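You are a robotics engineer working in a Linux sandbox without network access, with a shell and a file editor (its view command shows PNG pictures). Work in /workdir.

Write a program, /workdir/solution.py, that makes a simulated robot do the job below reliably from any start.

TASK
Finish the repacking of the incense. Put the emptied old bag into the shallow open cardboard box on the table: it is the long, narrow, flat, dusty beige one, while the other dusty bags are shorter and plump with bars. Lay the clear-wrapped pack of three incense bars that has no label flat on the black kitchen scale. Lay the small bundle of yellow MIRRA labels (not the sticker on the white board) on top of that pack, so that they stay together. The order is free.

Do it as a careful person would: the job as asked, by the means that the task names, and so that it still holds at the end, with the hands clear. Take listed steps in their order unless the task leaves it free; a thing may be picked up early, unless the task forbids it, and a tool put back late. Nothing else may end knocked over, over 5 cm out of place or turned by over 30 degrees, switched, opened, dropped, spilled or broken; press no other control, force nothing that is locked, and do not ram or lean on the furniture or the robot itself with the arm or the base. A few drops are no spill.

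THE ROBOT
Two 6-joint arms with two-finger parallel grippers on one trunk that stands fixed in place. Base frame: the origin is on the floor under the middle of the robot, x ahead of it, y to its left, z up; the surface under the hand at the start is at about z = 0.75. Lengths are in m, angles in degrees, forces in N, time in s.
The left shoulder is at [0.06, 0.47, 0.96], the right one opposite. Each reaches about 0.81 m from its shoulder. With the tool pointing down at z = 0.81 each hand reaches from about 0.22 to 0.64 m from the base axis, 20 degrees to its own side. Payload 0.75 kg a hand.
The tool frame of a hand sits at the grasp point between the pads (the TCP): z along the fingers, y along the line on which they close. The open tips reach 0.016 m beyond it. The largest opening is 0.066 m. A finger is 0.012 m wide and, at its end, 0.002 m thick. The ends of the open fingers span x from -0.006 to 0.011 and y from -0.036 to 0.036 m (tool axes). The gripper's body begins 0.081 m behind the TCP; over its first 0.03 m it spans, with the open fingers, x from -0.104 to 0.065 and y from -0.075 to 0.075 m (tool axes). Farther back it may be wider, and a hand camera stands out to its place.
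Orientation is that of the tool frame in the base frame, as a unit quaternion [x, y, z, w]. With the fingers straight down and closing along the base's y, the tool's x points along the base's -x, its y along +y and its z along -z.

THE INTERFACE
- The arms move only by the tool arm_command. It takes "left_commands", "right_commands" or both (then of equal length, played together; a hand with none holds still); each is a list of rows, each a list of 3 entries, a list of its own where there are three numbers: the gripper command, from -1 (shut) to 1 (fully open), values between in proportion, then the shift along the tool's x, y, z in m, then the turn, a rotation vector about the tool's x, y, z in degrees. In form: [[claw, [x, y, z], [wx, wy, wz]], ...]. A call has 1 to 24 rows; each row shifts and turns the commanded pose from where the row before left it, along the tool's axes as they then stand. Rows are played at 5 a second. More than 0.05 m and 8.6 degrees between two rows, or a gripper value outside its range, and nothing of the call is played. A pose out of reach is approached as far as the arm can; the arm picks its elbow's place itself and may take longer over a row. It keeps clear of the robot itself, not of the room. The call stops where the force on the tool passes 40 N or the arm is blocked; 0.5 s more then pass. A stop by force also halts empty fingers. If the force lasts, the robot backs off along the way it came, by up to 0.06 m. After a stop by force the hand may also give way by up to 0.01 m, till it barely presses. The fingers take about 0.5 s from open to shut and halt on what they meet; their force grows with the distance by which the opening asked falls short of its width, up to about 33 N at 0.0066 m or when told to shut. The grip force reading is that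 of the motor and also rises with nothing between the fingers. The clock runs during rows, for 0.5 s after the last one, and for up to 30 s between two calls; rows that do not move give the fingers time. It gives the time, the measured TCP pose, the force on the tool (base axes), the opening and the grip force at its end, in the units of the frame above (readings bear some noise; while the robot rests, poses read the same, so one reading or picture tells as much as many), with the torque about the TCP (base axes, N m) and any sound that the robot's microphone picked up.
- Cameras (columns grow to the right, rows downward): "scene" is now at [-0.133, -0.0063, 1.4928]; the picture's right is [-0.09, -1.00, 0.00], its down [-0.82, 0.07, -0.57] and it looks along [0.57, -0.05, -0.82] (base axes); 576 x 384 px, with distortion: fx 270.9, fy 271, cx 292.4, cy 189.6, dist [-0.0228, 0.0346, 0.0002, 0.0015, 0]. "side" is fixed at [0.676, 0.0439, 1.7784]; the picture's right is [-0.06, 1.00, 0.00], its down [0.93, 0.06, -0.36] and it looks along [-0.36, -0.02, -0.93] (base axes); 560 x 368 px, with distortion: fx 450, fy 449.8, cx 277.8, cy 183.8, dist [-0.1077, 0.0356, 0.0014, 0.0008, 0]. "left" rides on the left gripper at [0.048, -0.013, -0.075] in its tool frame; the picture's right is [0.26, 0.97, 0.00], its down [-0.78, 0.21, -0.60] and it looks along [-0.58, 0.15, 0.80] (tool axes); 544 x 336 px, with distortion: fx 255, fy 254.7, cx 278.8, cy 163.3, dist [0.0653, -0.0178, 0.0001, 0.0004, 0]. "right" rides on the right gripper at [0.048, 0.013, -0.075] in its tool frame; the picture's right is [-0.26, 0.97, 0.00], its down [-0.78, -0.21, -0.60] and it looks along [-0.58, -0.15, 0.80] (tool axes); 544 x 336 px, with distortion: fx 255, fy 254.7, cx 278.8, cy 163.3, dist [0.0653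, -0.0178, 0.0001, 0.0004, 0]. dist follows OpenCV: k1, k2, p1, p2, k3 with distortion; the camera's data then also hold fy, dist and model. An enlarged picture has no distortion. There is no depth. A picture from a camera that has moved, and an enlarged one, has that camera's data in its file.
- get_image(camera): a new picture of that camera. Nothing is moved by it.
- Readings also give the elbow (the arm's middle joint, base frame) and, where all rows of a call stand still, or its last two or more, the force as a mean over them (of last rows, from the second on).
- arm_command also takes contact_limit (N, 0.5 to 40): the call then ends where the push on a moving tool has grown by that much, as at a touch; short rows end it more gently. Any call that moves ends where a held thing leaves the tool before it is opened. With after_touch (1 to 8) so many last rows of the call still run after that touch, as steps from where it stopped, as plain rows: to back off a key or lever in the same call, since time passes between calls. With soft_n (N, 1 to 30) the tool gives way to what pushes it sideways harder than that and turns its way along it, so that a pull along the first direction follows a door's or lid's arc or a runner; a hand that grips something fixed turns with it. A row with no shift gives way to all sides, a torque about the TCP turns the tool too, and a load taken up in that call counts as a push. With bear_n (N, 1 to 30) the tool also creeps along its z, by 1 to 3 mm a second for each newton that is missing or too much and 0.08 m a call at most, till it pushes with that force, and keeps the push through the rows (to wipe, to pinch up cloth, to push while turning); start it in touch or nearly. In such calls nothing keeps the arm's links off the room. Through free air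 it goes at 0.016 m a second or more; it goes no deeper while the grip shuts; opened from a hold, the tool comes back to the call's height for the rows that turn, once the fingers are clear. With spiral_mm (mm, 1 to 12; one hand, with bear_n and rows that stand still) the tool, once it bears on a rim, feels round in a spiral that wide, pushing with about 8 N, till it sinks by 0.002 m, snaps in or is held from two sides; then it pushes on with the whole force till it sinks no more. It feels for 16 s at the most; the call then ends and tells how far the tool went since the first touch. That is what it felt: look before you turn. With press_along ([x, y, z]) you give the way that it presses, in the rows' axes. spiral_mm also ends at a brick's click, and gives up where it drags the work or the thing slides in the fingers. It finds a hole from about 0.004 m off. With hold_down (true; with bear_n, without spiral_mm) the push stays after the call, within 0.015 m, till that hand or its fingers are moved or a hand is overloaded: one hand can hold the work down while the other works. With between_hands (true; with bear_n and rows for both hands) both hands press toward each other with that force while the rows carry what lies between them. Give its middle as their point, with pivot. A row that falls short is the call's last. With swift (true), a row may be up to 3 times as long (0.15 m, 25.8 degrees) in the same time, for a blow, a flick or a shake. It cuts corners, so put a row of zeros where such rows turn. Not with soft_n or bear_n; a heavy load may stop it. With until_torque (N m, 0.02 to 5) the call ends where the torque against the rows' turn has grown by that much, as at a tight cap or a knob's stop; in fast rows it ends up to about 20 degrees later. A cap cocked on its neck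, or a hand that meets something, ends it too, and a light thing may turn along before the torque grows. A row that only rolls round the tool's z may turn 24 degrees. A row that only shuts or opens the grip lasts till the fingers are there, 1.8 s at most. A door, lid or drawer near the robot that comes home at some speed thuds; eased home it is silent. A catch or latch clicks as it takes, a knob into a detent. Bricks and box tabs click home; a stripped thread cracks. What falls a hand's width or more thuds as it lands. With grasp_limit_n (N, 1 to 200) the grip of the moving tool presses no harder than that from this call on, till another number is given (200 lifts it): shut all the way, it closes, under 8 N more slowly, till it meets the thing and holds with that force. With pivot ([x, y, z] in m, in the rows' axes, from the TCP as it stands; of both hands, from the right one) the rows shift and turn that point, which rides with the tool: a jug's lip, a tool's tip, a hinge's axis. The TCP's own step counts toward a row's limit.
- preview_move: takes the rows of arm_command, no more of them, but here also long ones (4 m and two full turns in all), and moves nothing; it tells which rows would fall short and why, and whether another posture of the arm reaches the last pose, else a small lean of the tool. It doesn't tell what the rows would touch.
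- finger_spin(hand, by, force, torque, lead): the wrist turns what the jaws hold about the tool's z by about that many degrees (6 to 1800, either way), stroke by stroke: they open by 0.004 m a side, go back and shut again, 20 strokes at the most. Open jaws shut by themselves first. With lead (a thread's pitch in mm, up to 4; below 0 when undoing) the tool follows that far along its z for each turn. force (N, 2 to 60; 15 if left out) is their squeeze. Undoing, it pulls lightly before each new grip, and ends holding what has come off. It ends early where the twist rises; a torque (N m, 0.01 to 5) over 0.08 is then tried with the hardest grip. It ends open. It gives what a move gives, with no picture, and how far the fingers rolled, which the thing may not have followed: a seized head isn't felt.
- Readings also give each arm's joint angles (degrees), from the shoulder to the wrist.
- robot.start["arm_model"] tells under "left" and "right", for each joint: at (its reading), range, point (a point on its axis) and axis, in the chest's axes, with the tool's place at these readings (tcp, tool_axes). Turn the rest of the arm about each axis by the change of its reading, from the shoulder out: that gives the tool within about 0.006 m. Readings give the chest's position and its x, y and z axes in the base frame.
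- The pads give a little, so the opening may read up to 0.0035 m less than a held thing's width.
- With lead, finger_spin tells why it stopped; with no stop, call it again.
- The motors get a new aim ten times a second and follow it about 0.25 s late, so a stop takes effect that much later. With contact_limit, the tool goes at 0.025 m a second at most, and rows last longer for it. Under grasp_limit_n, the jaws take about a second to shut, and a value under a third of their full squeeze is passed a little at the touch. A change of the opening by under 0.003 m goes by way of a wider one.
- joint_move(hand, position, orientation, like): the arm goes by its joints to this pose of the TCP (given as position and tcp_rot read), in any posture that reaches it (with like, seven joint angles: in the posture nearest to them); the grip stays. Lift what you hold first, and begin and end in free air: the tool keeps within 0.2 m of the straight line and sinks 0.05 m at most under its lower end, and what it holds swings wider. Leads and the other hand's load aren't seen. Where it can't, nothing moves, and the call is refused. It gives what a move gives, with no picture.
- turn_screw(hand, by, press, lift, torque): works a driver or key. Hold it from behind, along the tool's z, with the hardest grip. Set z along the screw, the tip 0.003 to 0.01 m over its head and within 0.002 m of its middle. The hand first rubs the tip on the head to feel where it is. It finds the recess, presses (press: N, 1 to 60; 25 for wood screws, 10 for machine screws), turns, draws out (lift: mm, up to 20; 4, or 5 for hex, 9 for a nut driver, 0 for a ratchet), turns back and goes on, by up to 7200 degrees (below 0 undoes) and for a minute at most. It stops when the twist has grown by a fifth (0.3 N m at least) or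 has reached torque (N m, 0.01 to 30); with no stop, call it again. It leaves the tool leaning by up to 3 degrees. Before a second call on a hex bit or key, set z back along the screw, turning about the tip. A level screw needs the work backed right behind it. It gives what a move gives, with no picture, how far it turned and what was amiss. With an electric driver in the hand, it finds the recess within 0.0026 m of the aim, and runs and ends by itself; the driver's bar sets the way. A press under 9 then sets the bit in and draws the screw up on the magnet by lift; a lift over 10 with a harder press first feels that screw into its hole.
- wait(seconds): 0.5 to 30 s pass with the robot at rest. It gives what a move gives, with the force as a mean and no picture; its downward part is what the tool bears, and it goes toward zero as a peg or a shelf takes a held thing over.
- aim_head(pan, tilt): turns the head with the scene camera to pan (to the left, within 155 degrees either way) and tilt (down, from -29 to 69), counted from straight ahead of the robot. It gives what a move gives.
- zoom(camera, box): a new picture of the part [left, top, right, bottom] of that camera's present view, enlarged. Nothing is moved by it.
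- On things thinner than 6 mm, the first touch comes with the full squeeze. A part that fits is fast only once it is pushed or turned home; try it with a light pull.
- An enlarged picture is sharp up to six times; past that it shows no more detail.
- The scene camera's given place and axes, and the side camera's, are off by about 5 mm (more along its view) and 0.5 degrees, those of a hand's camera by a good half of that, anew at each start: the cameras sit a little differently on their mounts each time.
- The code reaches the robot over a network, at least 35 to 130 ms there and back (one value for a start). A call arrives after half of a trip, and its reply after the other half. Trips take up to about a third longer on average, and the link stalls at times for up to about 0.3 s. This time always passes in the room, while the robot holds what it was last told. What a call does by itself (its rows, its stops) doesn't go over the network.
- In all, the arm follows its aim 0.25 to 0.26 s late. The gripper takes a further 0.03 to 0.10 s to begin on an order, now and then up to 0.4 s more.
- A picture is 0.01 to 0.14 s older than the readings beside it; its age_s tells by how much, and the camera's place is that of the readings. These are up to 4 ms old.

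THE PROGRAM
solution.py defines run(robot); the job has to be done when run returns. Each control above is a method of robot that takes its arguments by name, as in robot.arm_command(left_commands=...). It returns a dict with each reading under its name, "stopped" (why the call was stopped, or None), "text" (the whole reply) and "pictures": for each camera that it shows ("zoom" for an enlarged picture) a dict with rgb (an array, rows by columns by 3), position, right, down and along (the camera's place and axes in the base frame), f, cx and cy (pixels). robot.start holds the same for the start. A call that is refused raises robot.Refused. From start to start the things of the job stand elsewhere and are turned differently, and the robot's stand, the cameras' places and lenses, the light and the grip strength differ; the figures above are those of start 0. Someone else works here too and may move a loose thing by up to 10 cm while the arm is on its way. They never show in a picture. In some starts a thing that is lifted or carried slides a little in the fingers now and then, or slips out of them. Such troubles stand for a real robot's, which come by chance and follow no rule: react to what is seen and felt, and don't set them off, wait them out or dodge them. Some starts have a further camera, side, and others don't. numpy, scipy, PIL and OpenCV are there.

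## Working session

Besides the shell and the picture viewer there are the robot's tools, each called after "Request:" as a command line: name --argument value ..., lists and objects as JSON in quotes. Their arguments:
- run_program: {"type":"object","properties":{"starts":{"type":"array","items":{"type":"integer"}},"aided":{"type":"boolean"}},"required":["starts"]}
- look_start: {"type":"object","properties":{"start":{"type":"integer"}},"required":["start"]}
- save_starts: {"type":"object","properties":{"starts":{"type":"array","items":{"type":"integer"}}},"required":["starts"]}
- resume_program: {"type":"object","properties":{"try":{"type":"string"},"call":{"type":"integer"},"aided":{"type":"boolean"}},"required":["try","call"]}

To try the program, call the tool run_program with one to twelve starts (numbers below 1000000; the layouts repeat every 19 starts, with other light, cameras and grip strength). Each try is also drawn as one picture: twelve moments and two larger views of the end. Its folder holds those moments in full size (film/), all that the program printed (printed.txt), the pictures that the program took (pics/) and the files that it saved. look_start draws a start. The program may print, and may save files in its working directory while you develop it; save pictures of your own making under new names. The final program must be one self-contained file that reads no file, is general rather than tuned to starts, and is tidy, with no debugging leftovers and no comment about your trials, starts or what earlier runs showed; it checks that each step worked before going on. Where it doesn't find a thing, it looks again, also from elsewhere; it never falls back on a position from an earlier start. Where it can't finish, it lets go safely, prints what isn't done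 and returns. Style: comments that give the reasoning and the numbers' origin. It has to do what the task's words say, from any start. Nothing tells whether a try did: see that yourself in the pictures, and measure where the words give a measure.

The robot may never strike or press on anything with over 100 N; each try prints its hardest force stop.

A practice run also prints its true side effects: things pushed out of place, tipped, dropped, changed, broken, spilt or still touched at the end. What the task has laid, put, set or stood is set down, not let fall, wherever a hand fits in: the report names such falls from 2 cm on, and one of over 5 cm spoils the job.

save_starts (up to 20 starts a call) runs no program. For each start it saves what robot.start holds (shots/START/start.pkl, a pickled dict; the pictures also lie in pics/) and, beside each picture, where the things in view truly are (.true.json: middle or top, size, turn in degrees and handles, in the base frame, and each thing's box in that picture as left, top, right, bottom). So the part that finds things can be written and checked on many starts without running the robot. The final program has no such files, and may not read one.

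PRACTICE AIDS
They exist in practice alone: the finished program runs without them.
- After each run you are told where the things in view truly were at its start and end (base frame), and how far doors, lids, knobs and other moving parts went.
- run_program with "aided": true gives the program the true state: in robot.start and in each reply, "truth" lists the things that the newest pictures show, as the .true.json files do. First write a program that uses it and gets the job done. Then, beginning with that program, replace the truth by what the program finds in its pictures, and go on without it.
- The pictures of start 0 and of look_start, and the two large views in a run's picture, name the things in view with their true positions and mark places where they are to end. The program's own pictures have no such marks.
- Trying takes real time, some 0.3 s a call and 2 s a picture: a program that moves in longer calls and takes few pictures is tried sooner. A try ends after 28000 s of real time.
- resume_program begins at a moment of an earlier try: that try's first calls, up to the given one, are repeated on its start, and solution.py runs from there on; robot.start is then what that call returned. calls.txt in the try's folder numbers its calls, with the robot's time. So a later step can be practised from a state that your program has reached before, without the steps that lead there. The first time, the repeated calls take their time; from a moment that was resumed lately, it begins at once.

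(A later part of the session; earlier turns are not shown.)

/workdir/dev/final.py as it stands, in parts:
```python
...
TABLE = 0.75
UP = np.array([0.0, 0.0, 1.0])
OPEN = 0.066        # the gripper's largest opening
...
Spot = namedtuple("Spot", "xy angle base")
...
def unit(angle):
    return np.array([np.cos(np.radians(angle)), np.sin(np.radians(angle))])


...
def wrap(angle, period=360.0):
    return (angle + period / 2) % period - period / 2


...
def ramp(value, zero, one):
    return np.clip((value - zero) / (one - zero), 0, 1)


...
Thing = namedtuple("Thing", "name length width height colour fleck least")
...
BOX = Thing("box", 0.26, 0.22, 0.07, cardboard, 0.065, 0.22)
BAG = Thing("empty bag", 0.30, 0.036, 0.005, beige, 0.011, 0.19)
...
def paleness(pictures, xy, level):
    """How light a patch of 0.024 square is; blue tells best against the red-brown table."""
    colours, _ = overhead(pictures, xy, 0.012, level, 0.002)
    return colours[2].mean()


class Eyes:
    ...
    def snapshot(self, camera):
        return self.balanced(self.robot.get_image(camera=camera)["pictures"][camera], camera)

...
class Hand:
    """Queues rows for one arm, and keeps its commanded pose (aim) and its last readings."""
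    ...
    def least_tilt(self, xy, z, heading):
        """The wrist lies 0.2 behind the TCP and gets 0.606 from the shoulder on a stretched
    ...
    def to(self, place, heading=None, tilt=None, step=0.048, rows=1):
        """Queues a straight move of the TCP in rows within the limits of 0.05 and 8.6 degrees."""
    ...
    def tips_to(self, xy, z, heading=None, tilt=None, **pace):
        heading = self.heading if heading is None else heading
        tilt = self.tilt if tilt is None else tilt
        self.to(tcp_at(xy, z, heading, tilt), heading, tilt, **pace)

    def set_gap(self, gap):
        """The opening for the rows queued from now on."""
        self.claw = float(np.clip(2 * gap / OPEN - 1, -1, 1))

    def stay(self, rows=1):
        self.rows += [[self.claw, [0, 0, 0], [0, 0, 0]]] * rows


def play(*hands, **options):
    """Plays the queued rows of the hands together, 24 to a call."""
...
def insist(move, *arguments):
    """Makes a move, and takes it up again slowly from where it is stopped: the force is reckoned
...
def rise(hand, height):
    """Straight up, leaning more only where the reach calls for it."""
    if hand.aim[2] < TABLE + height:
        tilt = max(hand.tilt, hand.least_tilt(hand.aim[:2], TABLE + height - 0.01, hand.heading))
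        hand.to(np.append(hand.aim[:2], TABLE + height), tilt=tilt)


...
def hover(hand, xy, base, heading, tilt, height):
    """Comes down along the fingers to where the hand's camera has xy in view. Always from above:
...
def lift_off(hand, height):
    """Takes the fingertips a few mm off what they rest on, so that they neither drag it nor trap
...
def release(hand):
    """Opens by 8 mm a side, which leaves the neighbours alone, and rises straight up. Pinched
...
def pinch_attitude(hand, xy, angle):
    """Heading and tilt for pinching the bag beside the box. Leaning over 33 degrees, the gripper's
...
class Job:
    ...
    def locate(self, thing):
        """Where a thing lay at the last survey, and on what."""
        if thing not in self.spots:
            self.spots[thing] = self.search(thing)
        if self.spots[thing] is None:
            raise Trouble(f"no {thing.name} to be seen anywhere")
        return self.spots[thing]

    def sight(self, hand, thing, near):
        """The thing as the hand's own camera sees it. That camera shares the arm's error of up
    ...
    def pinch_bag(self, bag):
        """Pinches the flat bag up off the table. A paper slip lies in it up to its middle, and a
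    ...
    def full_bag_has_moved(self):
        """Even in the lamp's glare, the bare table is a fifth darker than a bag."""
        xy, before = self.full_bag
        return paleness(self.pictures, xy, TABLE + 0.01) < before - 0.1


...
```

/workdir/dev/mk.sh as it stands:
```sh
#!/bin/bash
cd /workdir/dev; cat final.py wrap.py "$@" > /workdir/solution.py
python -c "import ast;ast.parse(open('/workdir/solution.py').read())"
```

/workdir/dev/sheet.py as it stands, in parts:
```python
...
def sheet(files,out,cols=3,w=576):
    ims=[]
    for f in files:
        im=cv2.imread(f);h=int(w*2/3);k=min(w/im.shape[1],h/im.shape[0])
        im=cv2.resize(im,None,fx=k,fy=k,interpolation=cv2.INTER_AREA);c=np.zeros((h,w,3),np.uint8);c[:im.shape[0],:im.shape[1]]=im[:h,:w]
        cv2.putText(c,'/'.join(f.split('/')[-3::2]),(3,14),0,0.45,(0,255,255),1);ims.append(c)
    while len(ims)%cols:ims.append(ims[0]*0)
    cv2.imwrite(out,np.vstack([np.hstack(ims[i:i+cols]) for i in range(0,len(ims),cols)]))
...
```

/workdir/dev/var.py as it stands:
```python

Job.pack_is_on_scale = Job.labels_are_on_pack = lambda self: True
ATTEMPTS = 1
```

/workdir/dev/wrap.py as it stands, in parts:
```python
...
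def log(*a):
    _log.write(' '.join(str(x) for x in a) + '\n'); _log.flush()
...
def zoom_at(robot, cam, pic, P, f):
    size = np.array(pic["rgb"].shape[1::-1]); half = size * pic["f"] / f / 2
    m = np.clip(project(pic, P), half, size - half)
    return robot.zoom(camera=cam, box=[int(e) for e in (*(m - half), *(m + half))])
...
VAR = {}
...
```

View /workdir/dev/sheet.png

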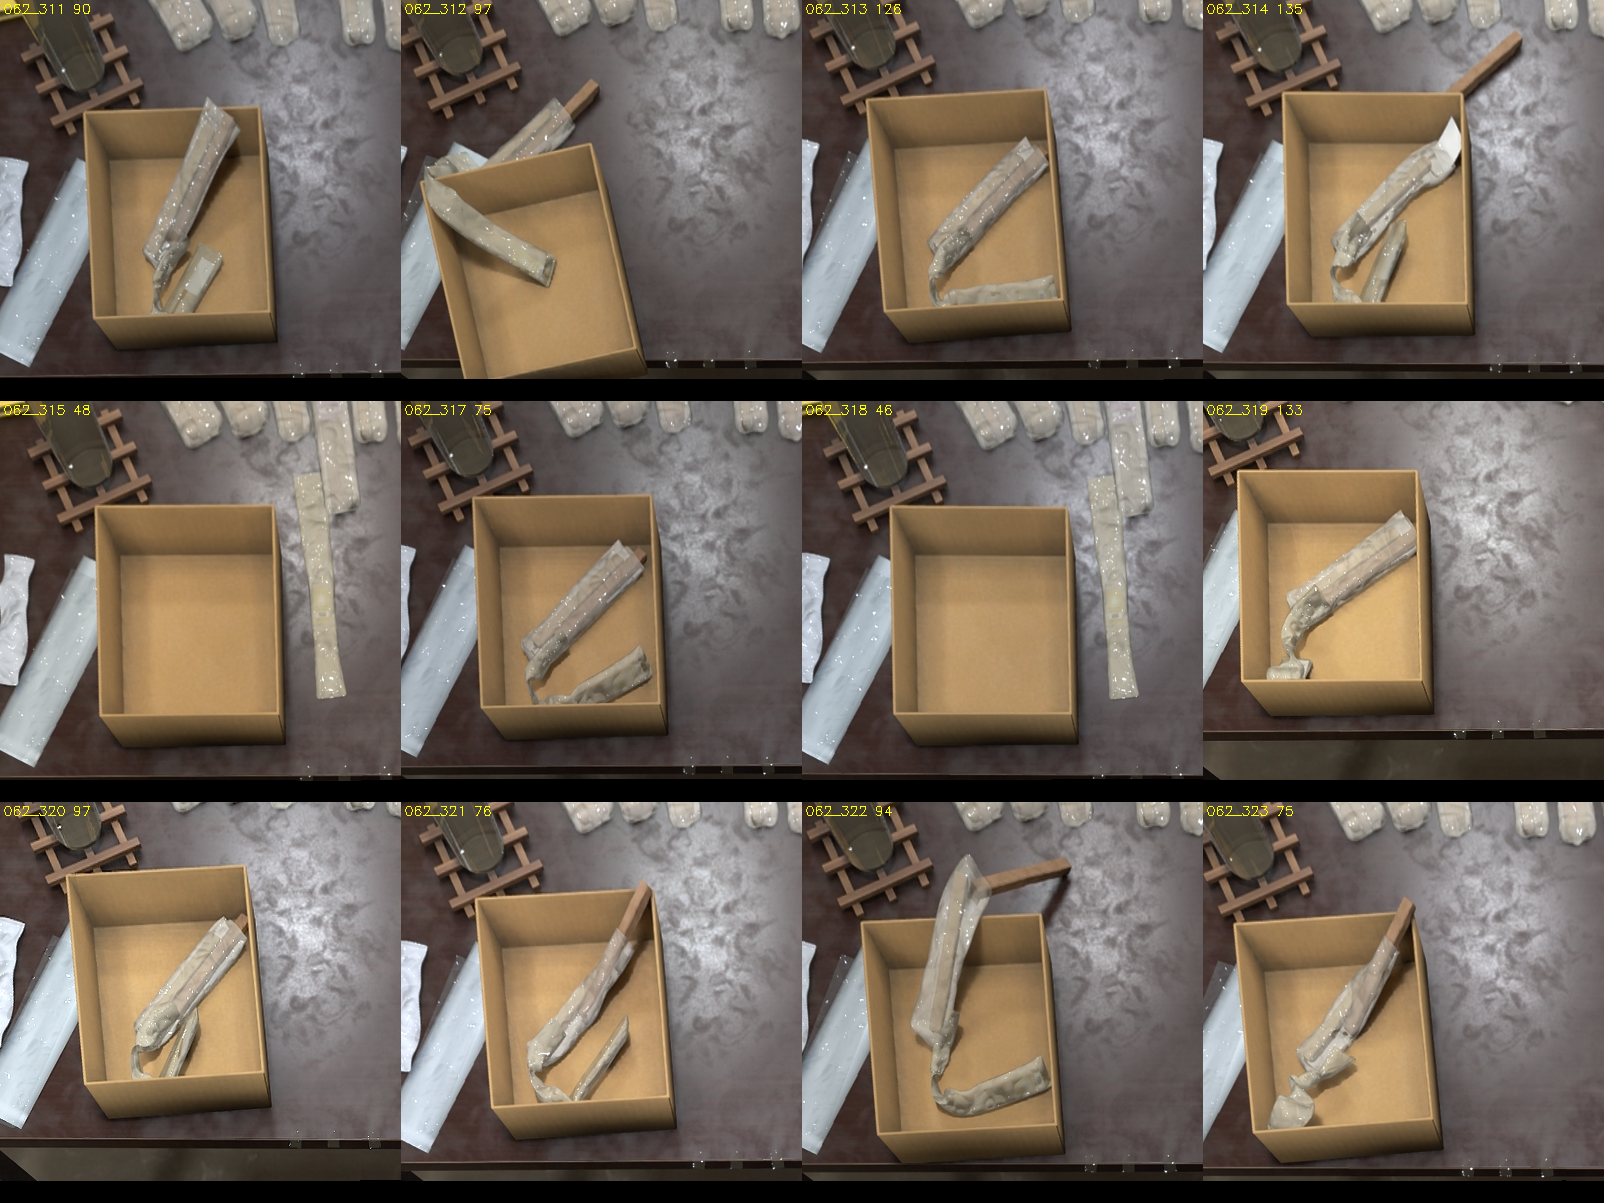

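View /workdir/runs/062_start318/film.png

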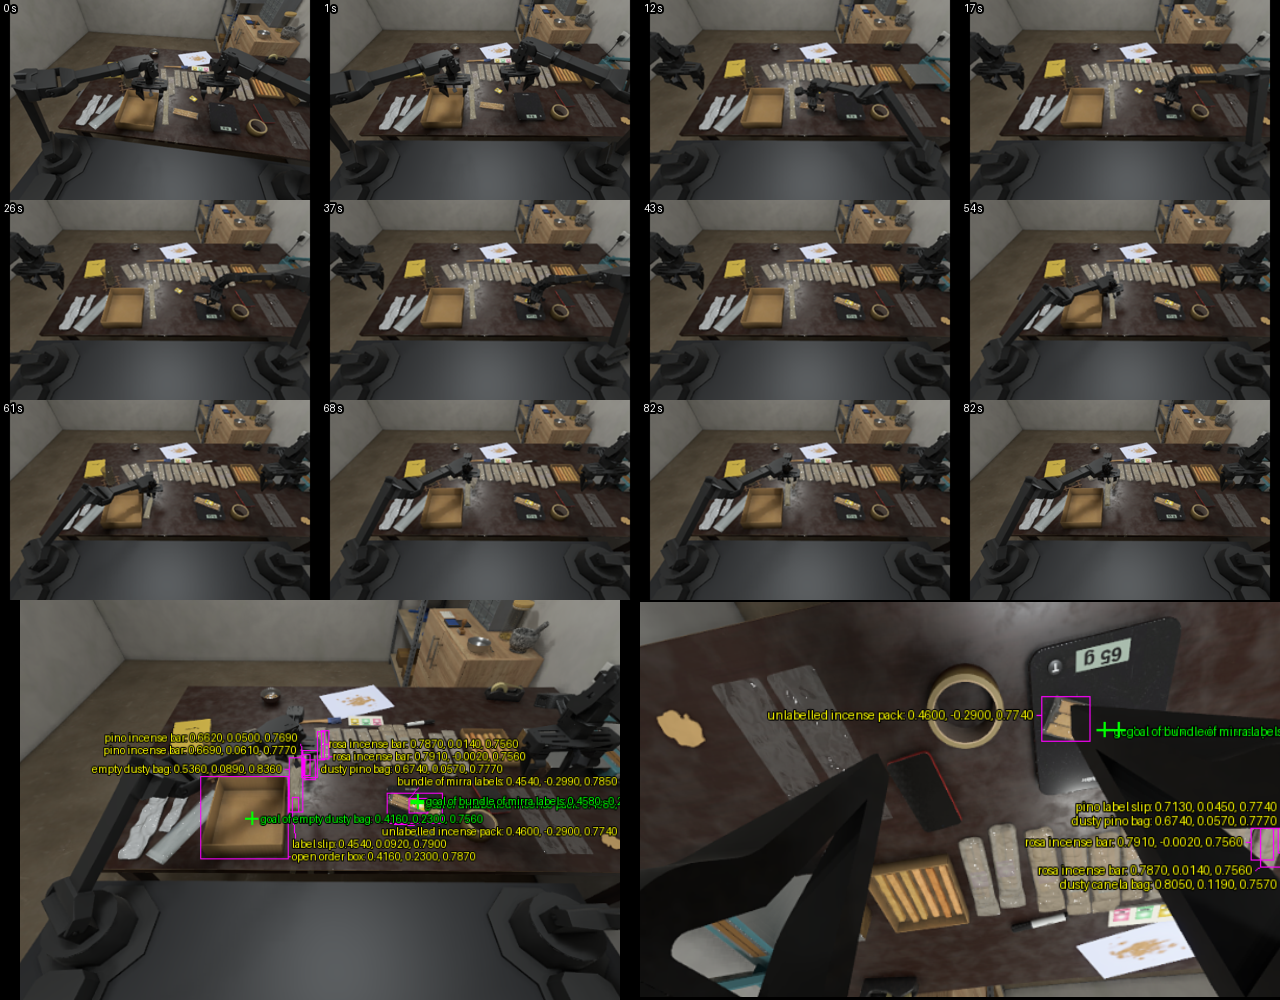

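```bash
cd /workdir/dev; cat > x10.py <<'E'

def run(robot):
    log(robot.start['text'][:700].replace('\n', ' | '))
    P = [0.66, 0.06, 0.79]
    for cam in ('scene', 'side', 'left'):
        pic = robot.get_image(camera=cam)['pictures'][cam]
        if cam != 'left':
            r = zoom_at(robot, cam, pic, P, 1400)
            for t in r['truth']:
                if 'pino' in t['name'] or 'empty dusty' in t['name'] or 'rosa' in t['name']: log(cam, t['name'], t.get('centre'), t.get('corners'))
    R = Hand(robot, 'right')
    R.to(np.array([0.60, -0.10, 0.88]), 55, 55); play(R)
    pic = robot.get_image(camera='right')['pictures']['right']
    zoom_at(robot, 'right', pic, [0.68, 0.05, 0.78], 450)
E
./mk.sh x10.py; grep -n "side effects" -r ../runs/0[0-2]*/ 2>/dev/null | head -3; ls ../runs/062_start318
```

```text
calls.txt
film
film.png
pics
printed.txt
solution.py
```

Request:
resume_program --try "062_start318" --call 58 --aided true

```text
start 318: the program crashed; ended at 70 s after 6 calls; force stops 3, the hardest at 40 N; side effects: bag pino bar2 was pushed out of place; old bag is still touched; picture: runs/063_start318/film.png
truly, at the start (base frame, m): empty dusty bag middle [0.504, 0.067, 0.756]; order box top [0.418, 0.226, 0.756], turned -89.0 degrees; unlabelled incense pack middle [0.45, -0.062, 0.756], turned 171.0 degrees; kitchen scale pan top [0.468, -0.3, 0.768], turned -90.0 degrees; bundle of mirra labels middle [0.584, -0.116, 0.755], turned 140.0 degrees; open order box middle [0.418, 0.226, 0.787], turned -89.0 degrees; label slip middle [0.479, 0.065, 0.751], its own corners [[0.455, 0.074, 0.751], [0.456, 0.053, 0.751], [0.504, 0.057, 0.751], [0.502, 0.078, 0.751]], 100% lying open; kitchen scale middle [0.45, -0.3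, 0.759], turned -90.0 degrees; kitchen scale tare button middle [0.364, -0.355, 0.769], slid to -0.0 (shut 0.0, open 0.002); sealed bundle of cellophane bags middle [0.404, 0.421, 0.752], its own corners [[0.294, 0.518, 0.753], [0.261, 0.456, 0.753], [0.514, 0.325, 0.752], [0.547, 0.387, 0.753]], 100% lying open; new cellophane bag middle [0.399, 0.427, 0.755]; packing tape roll middle [0.387, -0.471, 0.774], turned -90.0 degrees; pino incense bar middle [0.69, 0.055, 0.756], turned -82.0 degrees
truly, at the end (base frame, m): empty dusty bag middle [0.536, 0.089, 0.836]; order box top [0.416, 0.23, 0.756], turned -87.0 degrees; unlabelled incense pack middle [0.46, -0.29, 0.774], turned 153.0 degrees; kitchen scale pan top [0.468, -0.3, 0.768], turned -90.0 degrees; bundle of mirra labels middle [0.454, -0.299, 0.785], turned 152.0 degrees; label slip middle [0.454, 0.092, 0.79], its own corners [[0.438, 0.103, 0.773], [0.435, 0.082, 0.775], [0.47, 0.081, 0.808], [0.472, 0.102, 0.806]], 86% lying open; pino incense bar middle [0.669, 0.063, 0.778], turned -100.0 degrees; pino incense bar middle [0.663, 0.051, 0.771], turned -100.0 degrees; dusty pino bag middle [0.675, 0.059, 0.777]; pino label slip middle [0.714, 0.048, 0.771], its own corners [[0.696, 0.067, 0.784], [0.686, 0.038, 0.769], [0.732, 0.029, 0.758], [0.741, 0.057, 0.773]], 100% lying open; open order box middle [0.416, 0.23, 0.787], turned -87.0 degrees; canela incense bar middle [0.79, 0.123, 0.756], turned -79.0 degrees; canela incense bar middle [0.795, 0.11, 0.756], turned -79.0 degrees; rosa incense bar middle [0.787, 0.014, 0.756], turned -83.0 degrees; dusty canela bag middle [0.805, 0.119, 0.757]; rosa incense bar middle [0.791, 0.0, 0.757], turned -83.0 degrees
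truly, parts that move: kitchen scale tare button slides from 0 (shut) to 2 (open) mm: -0 at the start, -0 to -0 on the way, -0 at the end
Traceback (most recent call last):
  File "solution.py", line 961, in run
    R.to(np.array([0.60, -0.10, 0.88]), 55, 55); play(R)
                                                 ~~~~^^^
  File "solution.py", line 388, in play
    raise Stopped(stopped)
<run_path>.Stopped: stopped in row 3 (right hand): the force on the tool passed its limit at 40 N (the readings are from after the stop); the commanded pose is now the measured one
```

```bash
cd /workdir/runs/063_start318; cut -c1-700 log.txt; ls pics | tr '\n' ' '; python - <<'E'
import glob,cv2,numpy as np
fs=sorted(glob.glob('pics/*zoom.png'))+sorted(glob.glob('pics/*left.png'))[-1:]
ims=[cv2.resize(cv2.imread(f),(760,500)) for f in fs]
while len(ims)%2: ims.append(np.zeros_like(ims[0]))
cv2.imwrite('/workdir/dev/sheet.png',np.vstack([np.hstack(ims[i:i+2]) for i in range(0,len(ims),2)]))
E
```

```text
time: 68.3 | left_position: [0.5618, 0.0907, 0.8831] | left_tcp_rot: [0.039, 0.981, 0.003, 0.189] | left_contact_force: [-4.1, 2.9, -0.7] | left_torque: [0.67, 0.13, 0.08] | left_finger_gap: 0.0018 | left_grasp_force: 1.8 | left_joint angles: [41.4, 51.6, 0.0, 44.4, -14.9, 67.7, 40.6] | left_elbow: [0.262, 0.2916, 1.099] | right_position: [0.3031, -0.4503, 1.0776] | right_tcp_rot: [-0.002, 1.0, 0.007, -0.007] | right_contact_force: [-1.2, -0.4, 0.0] | right_torque: [0.02, -0.07, -0.05] | right_finger_gap: 0.066 | right_grasp_force: 0.0 | right_joint angles: [4.0, -21.2, 0.0, 108.1, 0.8, 93.9, 3.8] | right_elbow: [0.0039, -0.4747, 1.2596] | left joints allow a turn about the tool's z of: [210
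scene empty dusty bag [0.536, 0.089, 0.836] [[0.632, 0.074, 0.804], [0.635, 0.113, 0.805], [0.438, 0.112, 0.772], [0.434, 0.069, 0.775]]
scene pino incense bar [0.667, 0.066, 0.78] None
scene pino incense bar [0.663, 0.053, 0.772] None
scene dusty pino bag [0.675, 0.059, 0.777] [[0.776, 0.07, 0.755], [0.585, 0.079, 0.804], [0.578, 0.054, 0.784], [0.773, 0.027, 0.76]]
scene pino label slip [0.714, 0.048, 0.771] [[0.741, 0.058, 0.772], [0.696, 0.067, 0.784], [0.686, 0.038, 0.769], [0.732, 0.029, 0.758]]
scene rosa incense bar [0.787, 0.014, 0.756] None
scene rosa incense bar [0.791, 0.0, 0.756] None
side empty dusty bag [0.536, 0.089, 0.836] [[0.632, 0.074, 0.804], [0.635, 0.113, 0.805], [0.438, 0.112, 0.772], [0.434, 0.069, 0.775]]
side pino incense bar [0.668, 0.065, 0.779] None
side pino incense bar [0.663, 0.053, 0.772] None
side dusty pino bag [0.675, 0.059, 0.777] [[0.776, 0.07, 0.755], [0.585, 0.079, 0.804], [0.578, 0.054, 0.784], [0.773, 0.027, 0.76]]
side pino label slip [0.714, 0.048, 0.771] [[0.741, 0.058, 0.772], [0.696, 0.067, 0.784], [0.686, 0.038, 0.769], [0.732, 0.029, 0.758]]
side rosa incense bar [0.787, 0.014, 0.756] None
side rosa incense bar [0.791, 0.0, 0.756] None
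r t=68.3 p=[ 0.3031 -0.4503  1.0776] err=[0. 0. 0.] h=0 a=0 F=[-1.2, -0.4, 0.0] gap=0.066 G=0.0 stopped in row 8 (left hand): the force on the tool passed its limit at 40 N (the readings are from after the 
r t=69.7 p=[ 0.3032 -0.4504  1.0776] err=[-296.8 -350.4  197.6] h=55 a=55 F=[-0.8, -2.2, -0.3] gap=0.066 G=0.0 stopped in row 3 (right hand): the force on the tool passed its limit at 40 N (the readings are from after the
071_scene.json 071_scene.png 072_zoom.json 072_zoom.png 073_side.json 073_side.png 074_zoom.json 074_zoom.png 075_left.json 075_left.png 
```

View /workdir/dev/sheet.png

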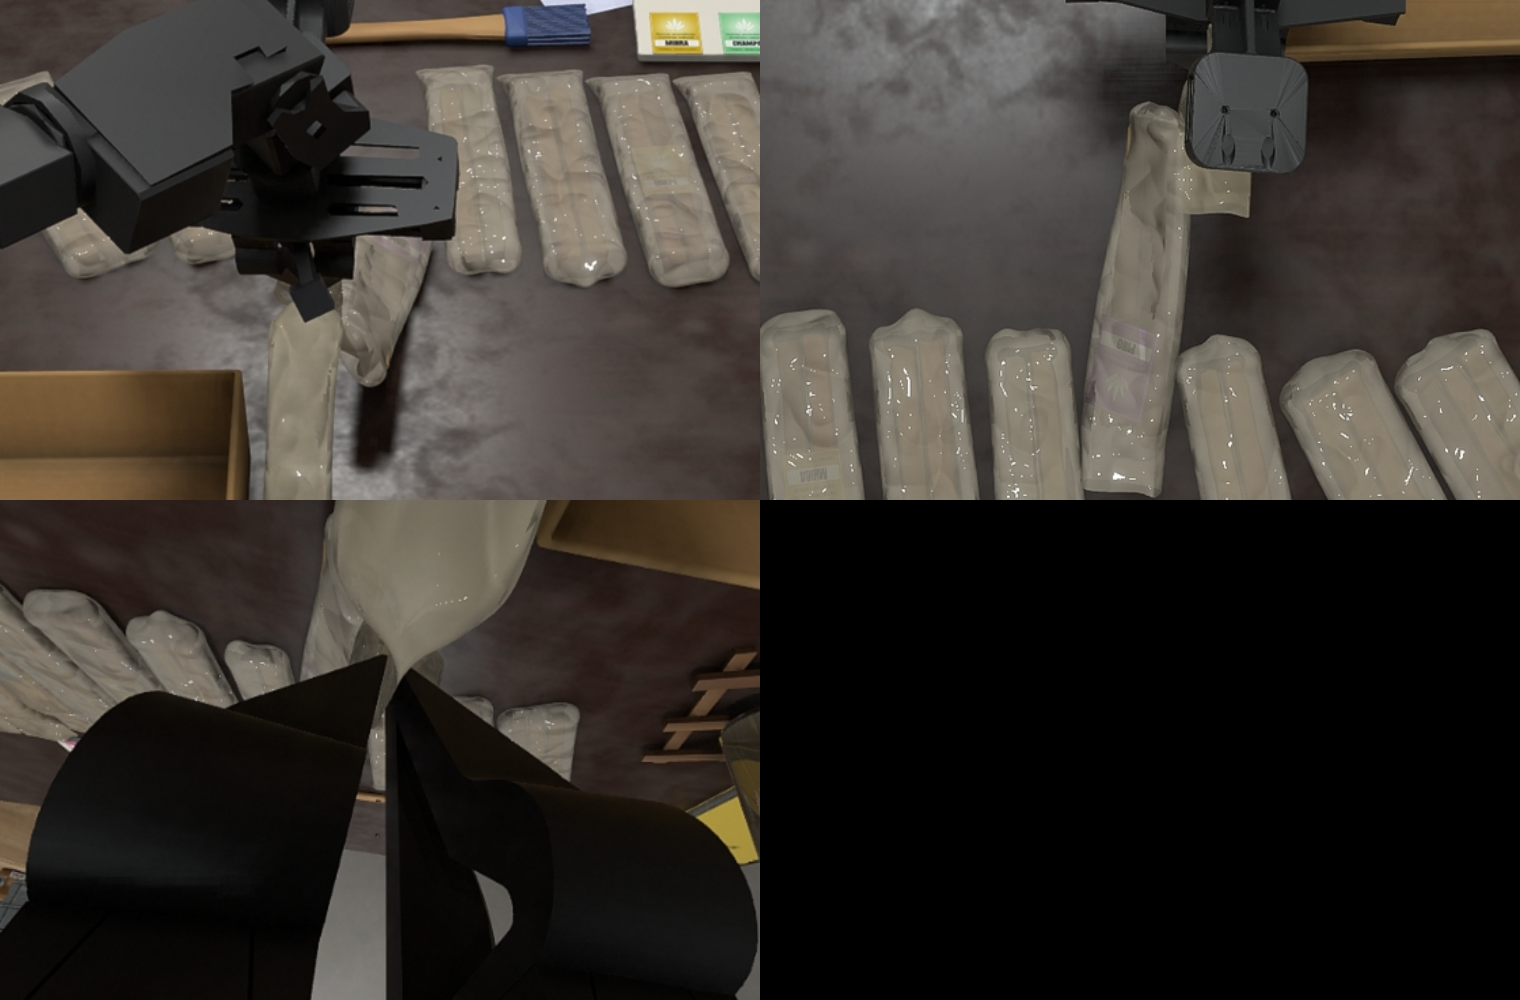

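```bash
cd /workdir/dev; cat > p1.py <<'E'

def dusty(r, g, b):
    return ramp(g - b, -0.12, 0.04) * ramp(r - g, 0.28, 0.16) * ramp(g, 4.2, 4.8)
FULL = Thing("full bag", 0.19, 0.042, 0.012, dusty, 0.011, 0.19)

def tru(job, tag, P):
    rb = job.eyes.robot
    r = zoom_at(rb, 'scene', job.eyes.head, P, 600)
    for t in r['truth']:
        if t['name'] in ('empty dusty bag', 'dusty pino bag', 'pino incense bar'): log('  T', tag, t['name'], t['centre'], t.get('corners') or t.get('yaw'))

def stow_bag(self):
    hand, box = self.left, self.locate(BOX)
    bag = self.locate(BAG)
    axis = bag.angle + wrap(box.angle - bag.angle, 180)
    side = np.sign((box.xy - bag.xy) @ unit(axis + 90))
    ahead, inward = unit(axis), side * unit(axis + 90)
    xy = bag.xy + 0.22 * unit(bag.angle) - 0.03 * inward
    self.full_bag = xy, paleness(self.pictures, xy, TABLE + 0.01)
    self.pinch_bag(bag)
    start = bag.xy + self.left_error + 0.043 * unit(bag.angle)
    end = start - 0.16 * ahead - 0.012 * inward
    hand.tips_to(end, TABLE + 0.035, tilt=min(hand.tilt, 15), step=0.02)
    play(hand)
    self.pictures = [self.eyes.snapshot('scene')]
    log('moved', self.full_bag_has_moved(), self.full_bag[1], paleness(self.pictures, xy, TABLE + 0.01))
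    release(hand)
    tru(self, 'drawn', [0.5, 0.1, 0.75])
    spot = Spot(end + 0.145 * ahead - 0.015 * inward, axis, TABLE)
    hand.set_gap(OPEN)
    rise(hand, 0.11)
    log('expect', spot)
    hover(hand, spot.xy, TABLE, *pinch_attitude(hand, spot.xy, spot.angle), 0.085)
    seen = self.sight(hand, FULL, spot)
    xy = seen.xy - 0.015 * unit(seen.angle)
    hover(hand, xy, TABLE, *pinch_attitude(hand, xy, seen.angle), 0.035)
    seen2 = self.sight(hand, FULL, seen)
    xy = xy + ((seen2.xy - seen.xy) @ unit(seen.angle + 90)) * unit(seen.angle + 90)
    insist(land, hand, xy, TABLE)
    lift_off(hand, 0.003)
    hand.set_gap(0); hand.stay(); play(hand, grasp_limit_n=VAR['force'])
    hand.stay(2); play(hand)
    self.eyes.snapshot('left')
    heading, tilt = hand.heading, hand.tilt
    middle = box.xy + self.left_error
    hand.to(hand.aim + 0.04 * UP, step=0.015); play(hand)
    for place, height, aim, lean in ((xy + 0.02 * inward - 0.02 * ahead, 0.11, heading, tilt),
                               (middle + 0.09 * ahead + 0.04 * inward, 0.31, axis, tilt),
                               (middle + 0.09 * ahead - 0.02 * inward, 0.22, axis, tilt),
                               (middle + 0.0 * ahead + 0.02 * inward, 0.09, axis - 15 * side, min(tilt, 18)),
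                               (middle + 0.0 * ahead + 0.02 * inward, 0.025, axis - 15 * side, min(tilt, 18))):
        hand.tips_to(place, TABLE + height, aim, max(lean, hand.least_tilt(place, TABLE + height, aim)), step=0.025)
        hand.stay(1)
        play(hand)
        if height > 0.2: tru(self, f'h{height}', [0.5, 0.15, 0.85])
    release(hand)
    hand.to(hand.aim + 0.06 * UP); play(hand)
Job.stow_bag = stow_bag
def setup(robot):
    k = int(os.getcwd().split('start')[-1])
    VAR['force'] = (4, 7, 12)[k % 3]; VAR['name'] = 'P%d' % VAR['force']
E
./mk.sh var.py p1.py
```

```text
(no output)
```

Request:
run_program --starts '[312,316,318,320]' --aided true

```text
start 312: the program ran to its end; ended at 38 s after 29 calls; force stops 2, the hardest at 40 N; side effects: none; picture: runs/064_start312/film.png
truly, at the start (base frame, m): empty dusty bag middle [0.504, 0.117, 0.756]; order box top [0.418, 0.276, 0.756], turned -89.0 degrees; unlabelled incense pack middle [0.417, -0.047, 0.756], turned 97.0 degrees; kitchen scale pan top [0.468, -0.25, 0.768], turned -90.0 degrees; bundle of mirra labels middle [0.46, 0.035, 0.755], turned -143.0 degrees; kitchen scale tare button middle [0.364, -0.305, 0.769], slid to -0.0 (shut 0.0, open 0.002); kitchen scale middle [0.45, -0.25, 0.759], turned -90.0 degrees; open order box middle [0.418, 0.276, 0.787], turned -89.0 degrees; label slip middle [0.479, 0.115, 0.751], its own corners [[0.455, 0.124, 0.751], [0.456, 0.103, 0.751], [0.504, 0.107, 0.751], [0.502, 0.128, 0.751]], 100% lying open; packing tape roll middle [0.387, -0.421, 0.774], turned -90.0 degrees; sealed bundle of cellophane bags middle [0.404, 0.471, 0.752], its own corners [[0.294, 0.568, 0.753], [0.261, 0.506, 0.753], [0.514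, 0.375, 0.752], [0.547, 0.437, 0.753]], 100% lying open; new cellophane bag middle [0.399, 0.477, 0.755]
truly, at the end (base frame, m): empty dusty bag middle [0.503, 0.113, 0.757]; order box top [0.416, 0.279, 0.756], turned -88.0 degrees; unlabelled incense pack middle [0.417, -0.047, 0.756], turned 97.0 degrees; kitchen scale pan top [0.468, -0.25, 0.768], turned -90.0 degrees; bundle of mirra labels middle [0.46, 0.035, 0.755], turned -143.0 degrees; packing tape roll middle [0.387, -0.421, 0.774], turned -90.0 degrees; new cellophane bag middle [0.399, 0.477, 0.755]; sealed bundle of cellophane bags middle [0.404, 0.471, 0.752], its own corners [[0.294, 0.568, 0.753], [0.261, 0.506, 0.753], [0.514, 0.375, 0.752], [0.547, 0.437, 0.753]], 100% lying open; kitchen scale tare button middle [0.364, -0.305, 0.769], slid to -0.0 (shut 0.0, open 0.002); crumpled empty bag middle [0.398, 0.603, 0.762]; crumpled empty bag middle [0.459, 0.532, 0.757]; open order box middle [0.416, 0.278, 0.787], turned -88.0 degrees; new cellophane bag middle [0.438, -0.625, 0.75]; mobile phone middle [0.525, -0.515, 0.754], turned -82.0 degrees; kitchen scale middle [0.45, -0.25, 0.759], turned -90.0 degrees; new cellophane bag middle [0.438, -0.705, 0.75]
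truly, parts that move: kitchen scale tare button slides from 0 (shut) to 2 (open) mm: -0 at the start, -0 to -0 on the way, -0 at the end
Trouble in putting the empty bag into the box: stopped in row 4 (left hand): the force on the tool passed its limit at 40 N (the readings are from after the stop); the commanded pose is now the measured one
Trouble in drawing the arms back: stopped in row 1 (left hand): the force on the tool passed its limit at 40 N (the readings are from after the stop); the commanded pose is now the measured one
Not done: putting the empty bag into the box.

start 316: the program ran to its end; ended at 55 s after 49 calls; force stops 0; side effects: bag pino bar2 was pushed out of place; bag pino bar1 was pushed out of place; bag pino was pushed out of place; picture: runs/064_start316/film.png
truly, at the start (base frame, m): empty dusty bag middle [0.554, 0.216, 0.756]; order box top [0.468, 0.376, 0.756], turned -89.0 degrees; unlabelled incense pack middle [0.379, 0.015, 0.756], turned 69.0 degrees; kitchen scale pan top [0.518, -0.15, 0.768], turned -90.0 degrees; bundle of mirra labels middle [0.617, 0.122, 0.755], turned -101.0 degrees; open order box middle [0.468, 0.376, 0.787], turned -89.0 degrees; kitchen scale tare button middle [0.414, -0.205, 0.769], slid to -0.0 (shut 0.0, open 0.002); label slip middle [0.529, 0.215, 0.751], its own corners [[0.505, 0.224, 0.751], [0.506, 0.203, 0.751], [0.554, 0.207, 0.751], [0.553, 0.227, 0.751]], 100% lying open; kitchen scale middle [0.5, -0.15, 0.759], turned -90.0 degrees; packing tape roll middle [0.437, -0.321, 0.774], turned -90.0 degrees
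truly, at the end (base frame, m): empty dusty bag middle [0.393, 0.438, 0.773]; order box top [0.466, 0.379, 0.756], turned -88.0 degrees; unlabelled incense pack middle [0.379, 0.015, 0.756], turned 69.0 degrees; kitchen scale pan top [0.518, -0.15, 0.768], turned -90.0 degrees; bundle of mirra labels middle [0.617, 0.122, 0.755], turned -101.0 degrees; label slip middle [0.394, 0.398, 0.762], its own corners [[0.416, 0.384, 0.763], [0.398, 0.373, 0.768], [0.372, 0.413, 0.761], [0.39, 0.424, 0.758]], 100% lying open; open order box middle [0.466, 0.379, 0.787], turned -88.0 degrees; packing tape roll middle [0.437, -0.321, 0.774], turned -90.0 degrees; pino incense bar middle [0.486, 0.412, 0.763], turned -106.0 degrees; pino incense bar middle [0.483, 0.396, 0.763], turned -105.0 degrees; dusty pino bag middle [0.494, 0.405, 0.766]; new cellophane bag middle [0.449, 0.577, 0.755]; sealed bundle of cellophane bags middle [0.454, 0.571, 0.752], its own corners [[0.344, 0.668, 0.753], [0.312, 0.606, 0.753], [0.564, 0.475, 0.752], [0.597, 0.537, 0.753]], 100% lying open; new cellophane bag middle [0.488, -0.525, 0.75]; tape strip middle [0.3, 0.236, 0.75], turned -96.0 degrees; new cellophane bag middle [0.488, -0.605, 0.75]
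truly, parts that move: kitchen scale tare button slides from 0 (shut) to 2 (open) mm: -0 at the start, -0 to -0 on the way, -0 at the end
All three steps are done.
Out of place: the full bag that clung to the empty one has been dragged along.

start 318: the program ran to its end; ended at 90 s after 72 calls; force stops 1, the hardest at 40 N; side effects: bag pino bar1 was pushed out of place; bag pino bar2 was pushed out of place; bag pino was pushed out of place; bag pino slip was pushed out of place; bag pino bar1 was dropped, not set down; bag pino bar2 was dropped, not set down; picture: runs/064_start318/film.png
truly, at the start (base frame, m): empty dusty bag middle [0.504, 0.067, 0.756]; order box top [0.418, 0.226, 0.756], turned -89.0 degrees; unlabelled incense pack middle [0.45, -0.062, 0.756], turned 171.0 degrees; kitchen scale pan top [0.468, -0.3, 0.768], turned -90.0 degrees; bundle of mirra labels middle [0.584, -0.116, 0.755], turned 140.0 degrees; open order box middle [0.418, 0.226, 0.787], turned -89.0 degrees; label slip middle [0.479, 0.065, 0.751], its own corners [[0.455, 0.074, 0.751], [0.456, 0.053, 0.751], [0.504, 0.057, 0.751], [0.502, 0.078, 0.751]], 100% lying open; kitchen scale middle [0.45, -0.3, 0.759], turned -90.0 degrees; kitchen scale tare button middle [0.364, -0.355, 0.769], slid to -0.0 (shut 0.0, open 0.002); sealed bundle of cellophane bags middle [0.404, 0.421, 0.752], its own corners [[0.294, 0.518, 0.753], [0.261, 0.456, 0.753], [0.514, 0.325, 0.752], [0.547, 0.387, 0.753]], 100% lying open; new cellophane bag middle [0.399, 0.427, 0.755]; packing tape roll middle [0.387, -0.471, 0.774], turned -90.0 degrees; pino incense bar middle [0.69, 0.055, 0.756], turned -82.0 degrees
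truly, at the end (base frame, m): empty dusty bag middle [0.369, 0.168, 0.797]; order box top [0.409, 0.23, 0.756], turned -85.0 degrees; unlabelled incense pack middle [0.45, -0.062, 0.756], turned 171.0 degrees; kitchen scale pan top [0.468, -0.3, 0.768], turned -90.0 degrees; bundle of mirra labels middle [0.584, -0.116, 0.755], turned 140.0 degrees; packing tape roll middle [0.387, -0.471, 0.774], turned -90.0 degrees; kitchen scale tare button middle [0.364, -0.355, 0.769], slid to -0.0 (shut 0.0, open 0.002); new cellophane bag middle [0.389, 0.438, 0.755]; sealed bundle of cellophane bags middle [0.396, 0.429, 0.752], its own corners [[0.283, 0.523, 0.753], [0.253, 0.46, 0.753], [0.507, 0.335, 0.752], [0.539, 0.397, 0.753]], 100% lying open; crumpled empty bag middle [0.398, 0.553, 0.762]; crumpled empty bag middle [0.454, 0.483, 0.756]; kitchen scale middle [0.45, -0.3, 0.759], turned -90.0 degrees; open order box middle [0.409, 0.23, 0.787], turned -85.0 degrees; mobile phone middle [0.525, -0.565, 0.754], turned -82.0 degrees; label slip middle [0.384, 0.117, 0.854], its own corners [[0.397, 0.124, 0.876], [0.377, 0.117, 0.88], [0.37, 0.112, 0.833], [0.39, 0.119, 0.829]], 18% lying open; pino incense bar middle [0.425, 0.215, 0.763], turned -85.0 degrees
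truly, parts that move: kitchen scale tare button slides from 0 (shut) to 2 (open) mm: -0 at the start, -0 to -0 on the way, -0 at the end
Trouble in putting the empty bag into the box: stopped in row 16 (left hand): the held thing left the tool; the commanded pose is now the measured one
Not done: putting the empty bag into the box.
Out of place: the full bag that clung to the empty one has been dragged along.

start 320: the program ran to its end; ended at 59 s after 49 calls; force stops 0; side effects: bag pino bar1 was pushed out of place; bag pino bar2 was pushed out of place; bag pino was pushed out of place; bag pino slip was pushed out of place; picture: runs/064_start320/film.png
truly, at the start (base frame, m): empty dusty bag middle [0.554, 0.066, 0.756]; order box top [0.468, 0.226, 0.756], turned -89.0 degrees; unlabelled incense pack middle [0.437, -0.093, 0.756], turned -106.0 degrees; kitchen scale pan top [0.518, -0.3, 0.768], turned -90.0 degrees; bundle of mirra labels middle [0.63, -0.118, 0.755], turned -166.0 degrees; tape strip middle [0.3, 0.086, 0.75], turned -96.0 degrees; kitchen scale tare button middle [0.414, -0.355, 0.769], slid to -0.0 (shut 0.0, open 0.002); open order box middle [0.468, 0.226, 0.787], turned -89.0 degrees; kitchen scale middle [0.5, -0.3, 0.759], turned -90.0 degrees; label slip middle [0.529, 0.065, 0.751], its own corners [[0.505, 0.074, 0.751], [0.506, 0.053, 0.751], [0.554, 0.057, 0.751], [0.552, 0.077, 0.751]], 100% lying open; packing tape roll middle [0.437, -0.471, 0.774], turned -90.0 degrees; sealed bundle of cellophane bags middle [0.454, 0.421, 0.752], its own corners [[0.344, 0.518, 0.753], [0.312, 0.456, 0.753], [0.564, 0.324, 0.752], [0.597, 0.387, 0.753]], 100% lying open; new cellophane bag middle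 [0.449, 0.427, 0.755]
truly, at the end (base frame, m): empty dusty bag middle [0.396, 0.224, 0.771]; order box top [0.464, 0.237, 0.757], turned -86.0 degrees; unlabelled incense pack middle [0.437, -0.093, 0.756], turned -106.0 degrees; kitchen scale pan top [0.518, -0.3, 0.768], turned -90.0 degrees; bundle of mirra labels middle [0.63, -0.118, 0.755], turned -166.0 degrees; packing tape roll middle [0.437, -0.471, 0.774], turned -90.0 degrees; kitchen scale tare button middle [0.414, -0.355, 0.769], slid to -0.0 (shut 0.0, open 0.002); new cellophane bag middle [0.445, 0.434, 0.755]; sealed bundle of cellophane bags middle [0.454, 0.421, 0.752], its own corners [[0.344, 0.518, 0.753], [0.312, 0.456, 0.753], [0.564, 0.325, 0.752], [0.597, 0.387, 0.753]], 100% lying open; crumpled empty bag middle [0.448, 0.553, 0.762]; crumpled empty bag middle [0.5, 0.484, 0.757]; kitchen scale middle [0.5, -0.3, 0.759], turned -90.0 degrees; open order box middle [0.464, 0.237, 0.788], turned -86.0 degrees; pino incense bar middle [0.467, 0.245, 0.765], turned -105.0 degrees; dusty pino bag middle [0.475, 0.238, 0.765]; pino incense bar middle [0.464, 0.231, 0.763], turned -105.0 degrees
truly, parts that move: kitchen scale tare button slides from 0 (shut) to 2 (open) mm: -0 at the start, -0 to -0 on the way, -0 at the end
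All three steps are done.
Out of place: the full bag that clung to the empty one has been dragged along.
```

```bash
cd /workdir; cp dev/final.py solution.py; cut -c1-200 runs/064_start312/log.txt | head -40; echo; grep -E "^l t|borne|sight" runs/064_start316/log.txt | head -16 | cut -c1-160; ls runs/062_start312/film; tail -45 runs/062_start312/calls.txt | tr '\n' ';'
```

```text
cwd /workdir/runs/064_start312
TRUE pack -51,203,-12 a7 lab 52,76,-1
   see box n=3 [0.428 0.264] 0 0.750 0.62
   stretch 0.0 True
   see empty bag n=3 [0.509  0.1055] 6 0.750 0.40
l t=7.4 p=[0.5312 0.1038 0.8743] err=[-1.5 -4.2  6.4] h=6 a=12 F=[-8.3, 7.1, 1.2] gap=0.0664 G=0.0 
   sight empty bag [0.5005 0.1084] 10 0.750 0.35 0.36 0.33
l t=8.6 p=[0.5475 0.1128 0.809 ] err=[ 1.7 -3.5 11.1] h=10 a=12 F=[4.3, -4.6, 5.0] gap=0.0542 G=0.0 
   sight empty bag [0.5023 0.1106] 10 0.750 0.36 0.37 0.34
l t=10.1 p=[0.5467 0.1184 0.7679] err=[ 1.9 -3.5  9. ] h=10 a=12 F=[-14.5, 9.9, 7.1] gap=0.054 G=0.1 
l t=10.9 p=[0.5478 0.1174 0.7678] err=[ 3.  -4.5 13.9] h=10 a=12 F=[-0.6, -1.2, 12.0] gap=0.0533 G=0.1 
   borne at -0.1
l t=13.1 p=[0.5468 0.1184 0.7741] err=[ 2.  -3.5  8.3] h=10 a=12 F=[5.8, -4.1, 4.6] gap=0.0541 G=0.0 
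l t=15.3 p=[0.5428 0.1218 0.7696] err=[ -2.   -0.1 -10.5] h=10 a=12 F=[10.3, -8.7, -4.9] gap=0.0059 G=0.1 
l t=17.0 p=[0.5425 0.1221 0.7699] err=[ -2.3   0.2 -10.2] h=10 a=12 F=[-7.8, 6.9, -0.4] gap=0.0043 G=9.3 
l t=18.3 p=[0.5424 0.1221 0.7699] err=[ -2.4   0.2 -58.2] h=10 a=12 F=[10.6, -7.7, 1.0] gap=0.0037 G=8.0 stopped in row 4 (left hand): the force on the tool passed its limit at 40 N (the readings are 
PRINT Trouble in putting the empty bag into the box: stopped in row 4 (left hand): the force on the tool passed its limit at 40 N (the readings are from after the stop); the commanded pose is now the 
l t=19.5 p=[0.5424 0.1221 0.7699] err=[0. 0. 5.] h=10 a=11 F=[9.1, -6.7, -0.8] gap=0.0033 G=6.6 stopped in row 1 (left hand): the force on the tool passed its limit at 40 N (the readings are from afte
l t=22.9 p=[0.5372 0.1251 0.7954] err=[ -5.2   3.  -19.5] h=10 a=11 F=[0.7, -1.3, -7.6] gap=0.0541 G=0.1 
PRINT Trouble in drawing the arms back: stopped in row 1 (left hand): the force on the tool passed its limit at 40 N (the readings are from after the stop); the commanded pose is now the measured one
TRUE pack -51,203,-12 a7 lab 52,76,-1
   see box n=3 [0.4259 0.2661] 2 0.750 0.58
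   stretch 0.0 True
PRINT Not done: putting the empty bag into the box.

l t=7.6 p=[0.5808 0.2238 0.869 ] err=[-1.9 -2.1  1.1] h=6 a=12 F=[-19.8, 9.7, -0.5] gap=0.0661 G=0.0 
   sight empty bag [0.5646 0.2121] 8 0.750 0.34 0.36 0.32
l t=8.8 p=[0.6037 0.2143 0.7971] err=[-0.6 -3.3 -0.8] h=8 a=12 F=[-21.3, 11.4, 2.2] gap=0.0539 G=0.0 
   sight empty bag [0.5686 0.2126] 8 0.750 0.36 0.39 0.32
l t=10.3 p=[0.6102 0.2157 0.7683] err=[ 3.3 -5.6  9.4] h=8 a=12 F=[-0.3, -1.8, 11.3] gap=0.0541 G=0.5 
l t=11.1 p=[0.6106 0.2156 0.7682] err=[ 3.7 -5.7 14.3] h=8 a=12 F=[2.6, -2.9, 16.8] gap=0.0544 G=1.4 
   borne at 0.3
l t=13.3 p=[0.6071 0.2173 0.7711] err=[ 0.2 -4.   4.9] h=8 a=12 F=[4.6, -2.3, 4.6] gap=0.0543 G=0.1 
l t=15.3 p=[0.6034 0.2201 0.7677] err=[-3.5 -1.2 -9.4] h=8 a=12 F=[0.9, 0.1, -1.0] gap=0.0055 G=0.2 
l t=16.5 p=[0.6032 0.2198 0.7677] err=[-3.7 -1.5 -9.4] h=8 a=12 F=[10.0, -5.9, -0.6] gap=0.002 G=1.7 
l t=18.1 p=[0.5992 0.2226 0.7983] err=[ -7.7   1.3 -26.8] h=8 a=12 F=[-1.0, 0.6, -8.7] gap=0.002 G=2.1 
l t=20.5 p=[0.4451 0.2095 0.791 ] err=[ -1.2   3.6 -11.9] h=8 a=12 F=[13.3, -9.8, -6.5] gap=0.0018 G=1.8 
l t=22.6 p=[0.444  0.21   0.8317] err=[ -2.3   4.1 -16.2] h=8 a=12 F=[-1.1, -0.1, -8.1] gap=0.0545 G=0.1 
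l t=24.2 p=[0.5744 0.1898 0.854 ] err=[-1.8 -1.2  1.1] h=0 a=12 F=[-19.2, 11.5, -0.2] gap=0.0663 G=0.0 
   sight full bag [0.5951 0.2021] 10 0.750 0.45 0.48 0.41
l t=25.6 p=[0.5743 0.1946 0.8099] err=[-0.8 -3.8  7. ] h=10 a=12 F=[2.6, -1.4, 4.9] gap=0.0663 G=0.1 
00_0s.png
01_8s.png
02_13s.png
03_25s.png
04_31s.png
05_42s.png
06_47s.png
07_60s.png
08_66s.png
09_76s.png
10_83s.png
11_92s.png
40 47.3 s zoom;41 47.4 s zoom;42 47.5 s zoom;43 51.9 s arm_command;44 52.0 s get_image;45 53.0 s arm_command;46 53.1 s get_image;47 54.6 s arm_command;48 55.4 s arm_command;49 57.6 s arm_command;50 60.1 s arm_command;51 61.5 s arm_command;52 63.1 s arm_command;53 64.2 s arm_command;54 65.8 s arm_command;55 68.0 s arm_command;56 69.8 s arm_command;57 71.2 s arm_command;58 73.5 s arm_command;59 76.3 s arm_command;60 79.2 s arm_command;61 81.0 s arm_command;62 81.1 s zoom;63 81.2 s zoom;64 81.3 s zoom;65 83.0 s arm_command;66 83.0 s zoom;67 83.1 s zoom;68 83.2 s zoom;69 84.9 s arm_command;70 85.0 s zoom;71 85.1 s zoom;72 85.2 s zoom;73 87.3 s arm_command;74 87.4 s zoom;75 87.5 s zoom;76 87.6 s zoom;77 89.8 s arm_command;78 89.9 s zoom;79 90.0 s zoom;80 90.1 s zoom;81 92.0 s arm_command;82 92.1 s zoom;83 92.2 s zoom;84 92.3 s zoom;
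```

```bash
cd /workdir; python - <<'E'
import glob,cv2,numpy as np
ims=[]
for s in (312,322,314,317):
    fs=sorted(glob.glob(f'runs/062_start{s}/pics/*left.png'))[1:]
    for f in fs[:2]:
        im=cv2.imread(f); cv2.putText(im,f'{s} {f[-12:-4]}',(5,15),0,0.5,(0,255,255),1); ims.append(im)
while len(ims)%2: ims.append(np.zeros_like(ims[0]))
cv2.imwrite('dev/sheet.png',np.vstack([np.hstack(ims[i:i+2]) for i in range(0,len(ims),2)]))
E
```

```text
(no output)
```

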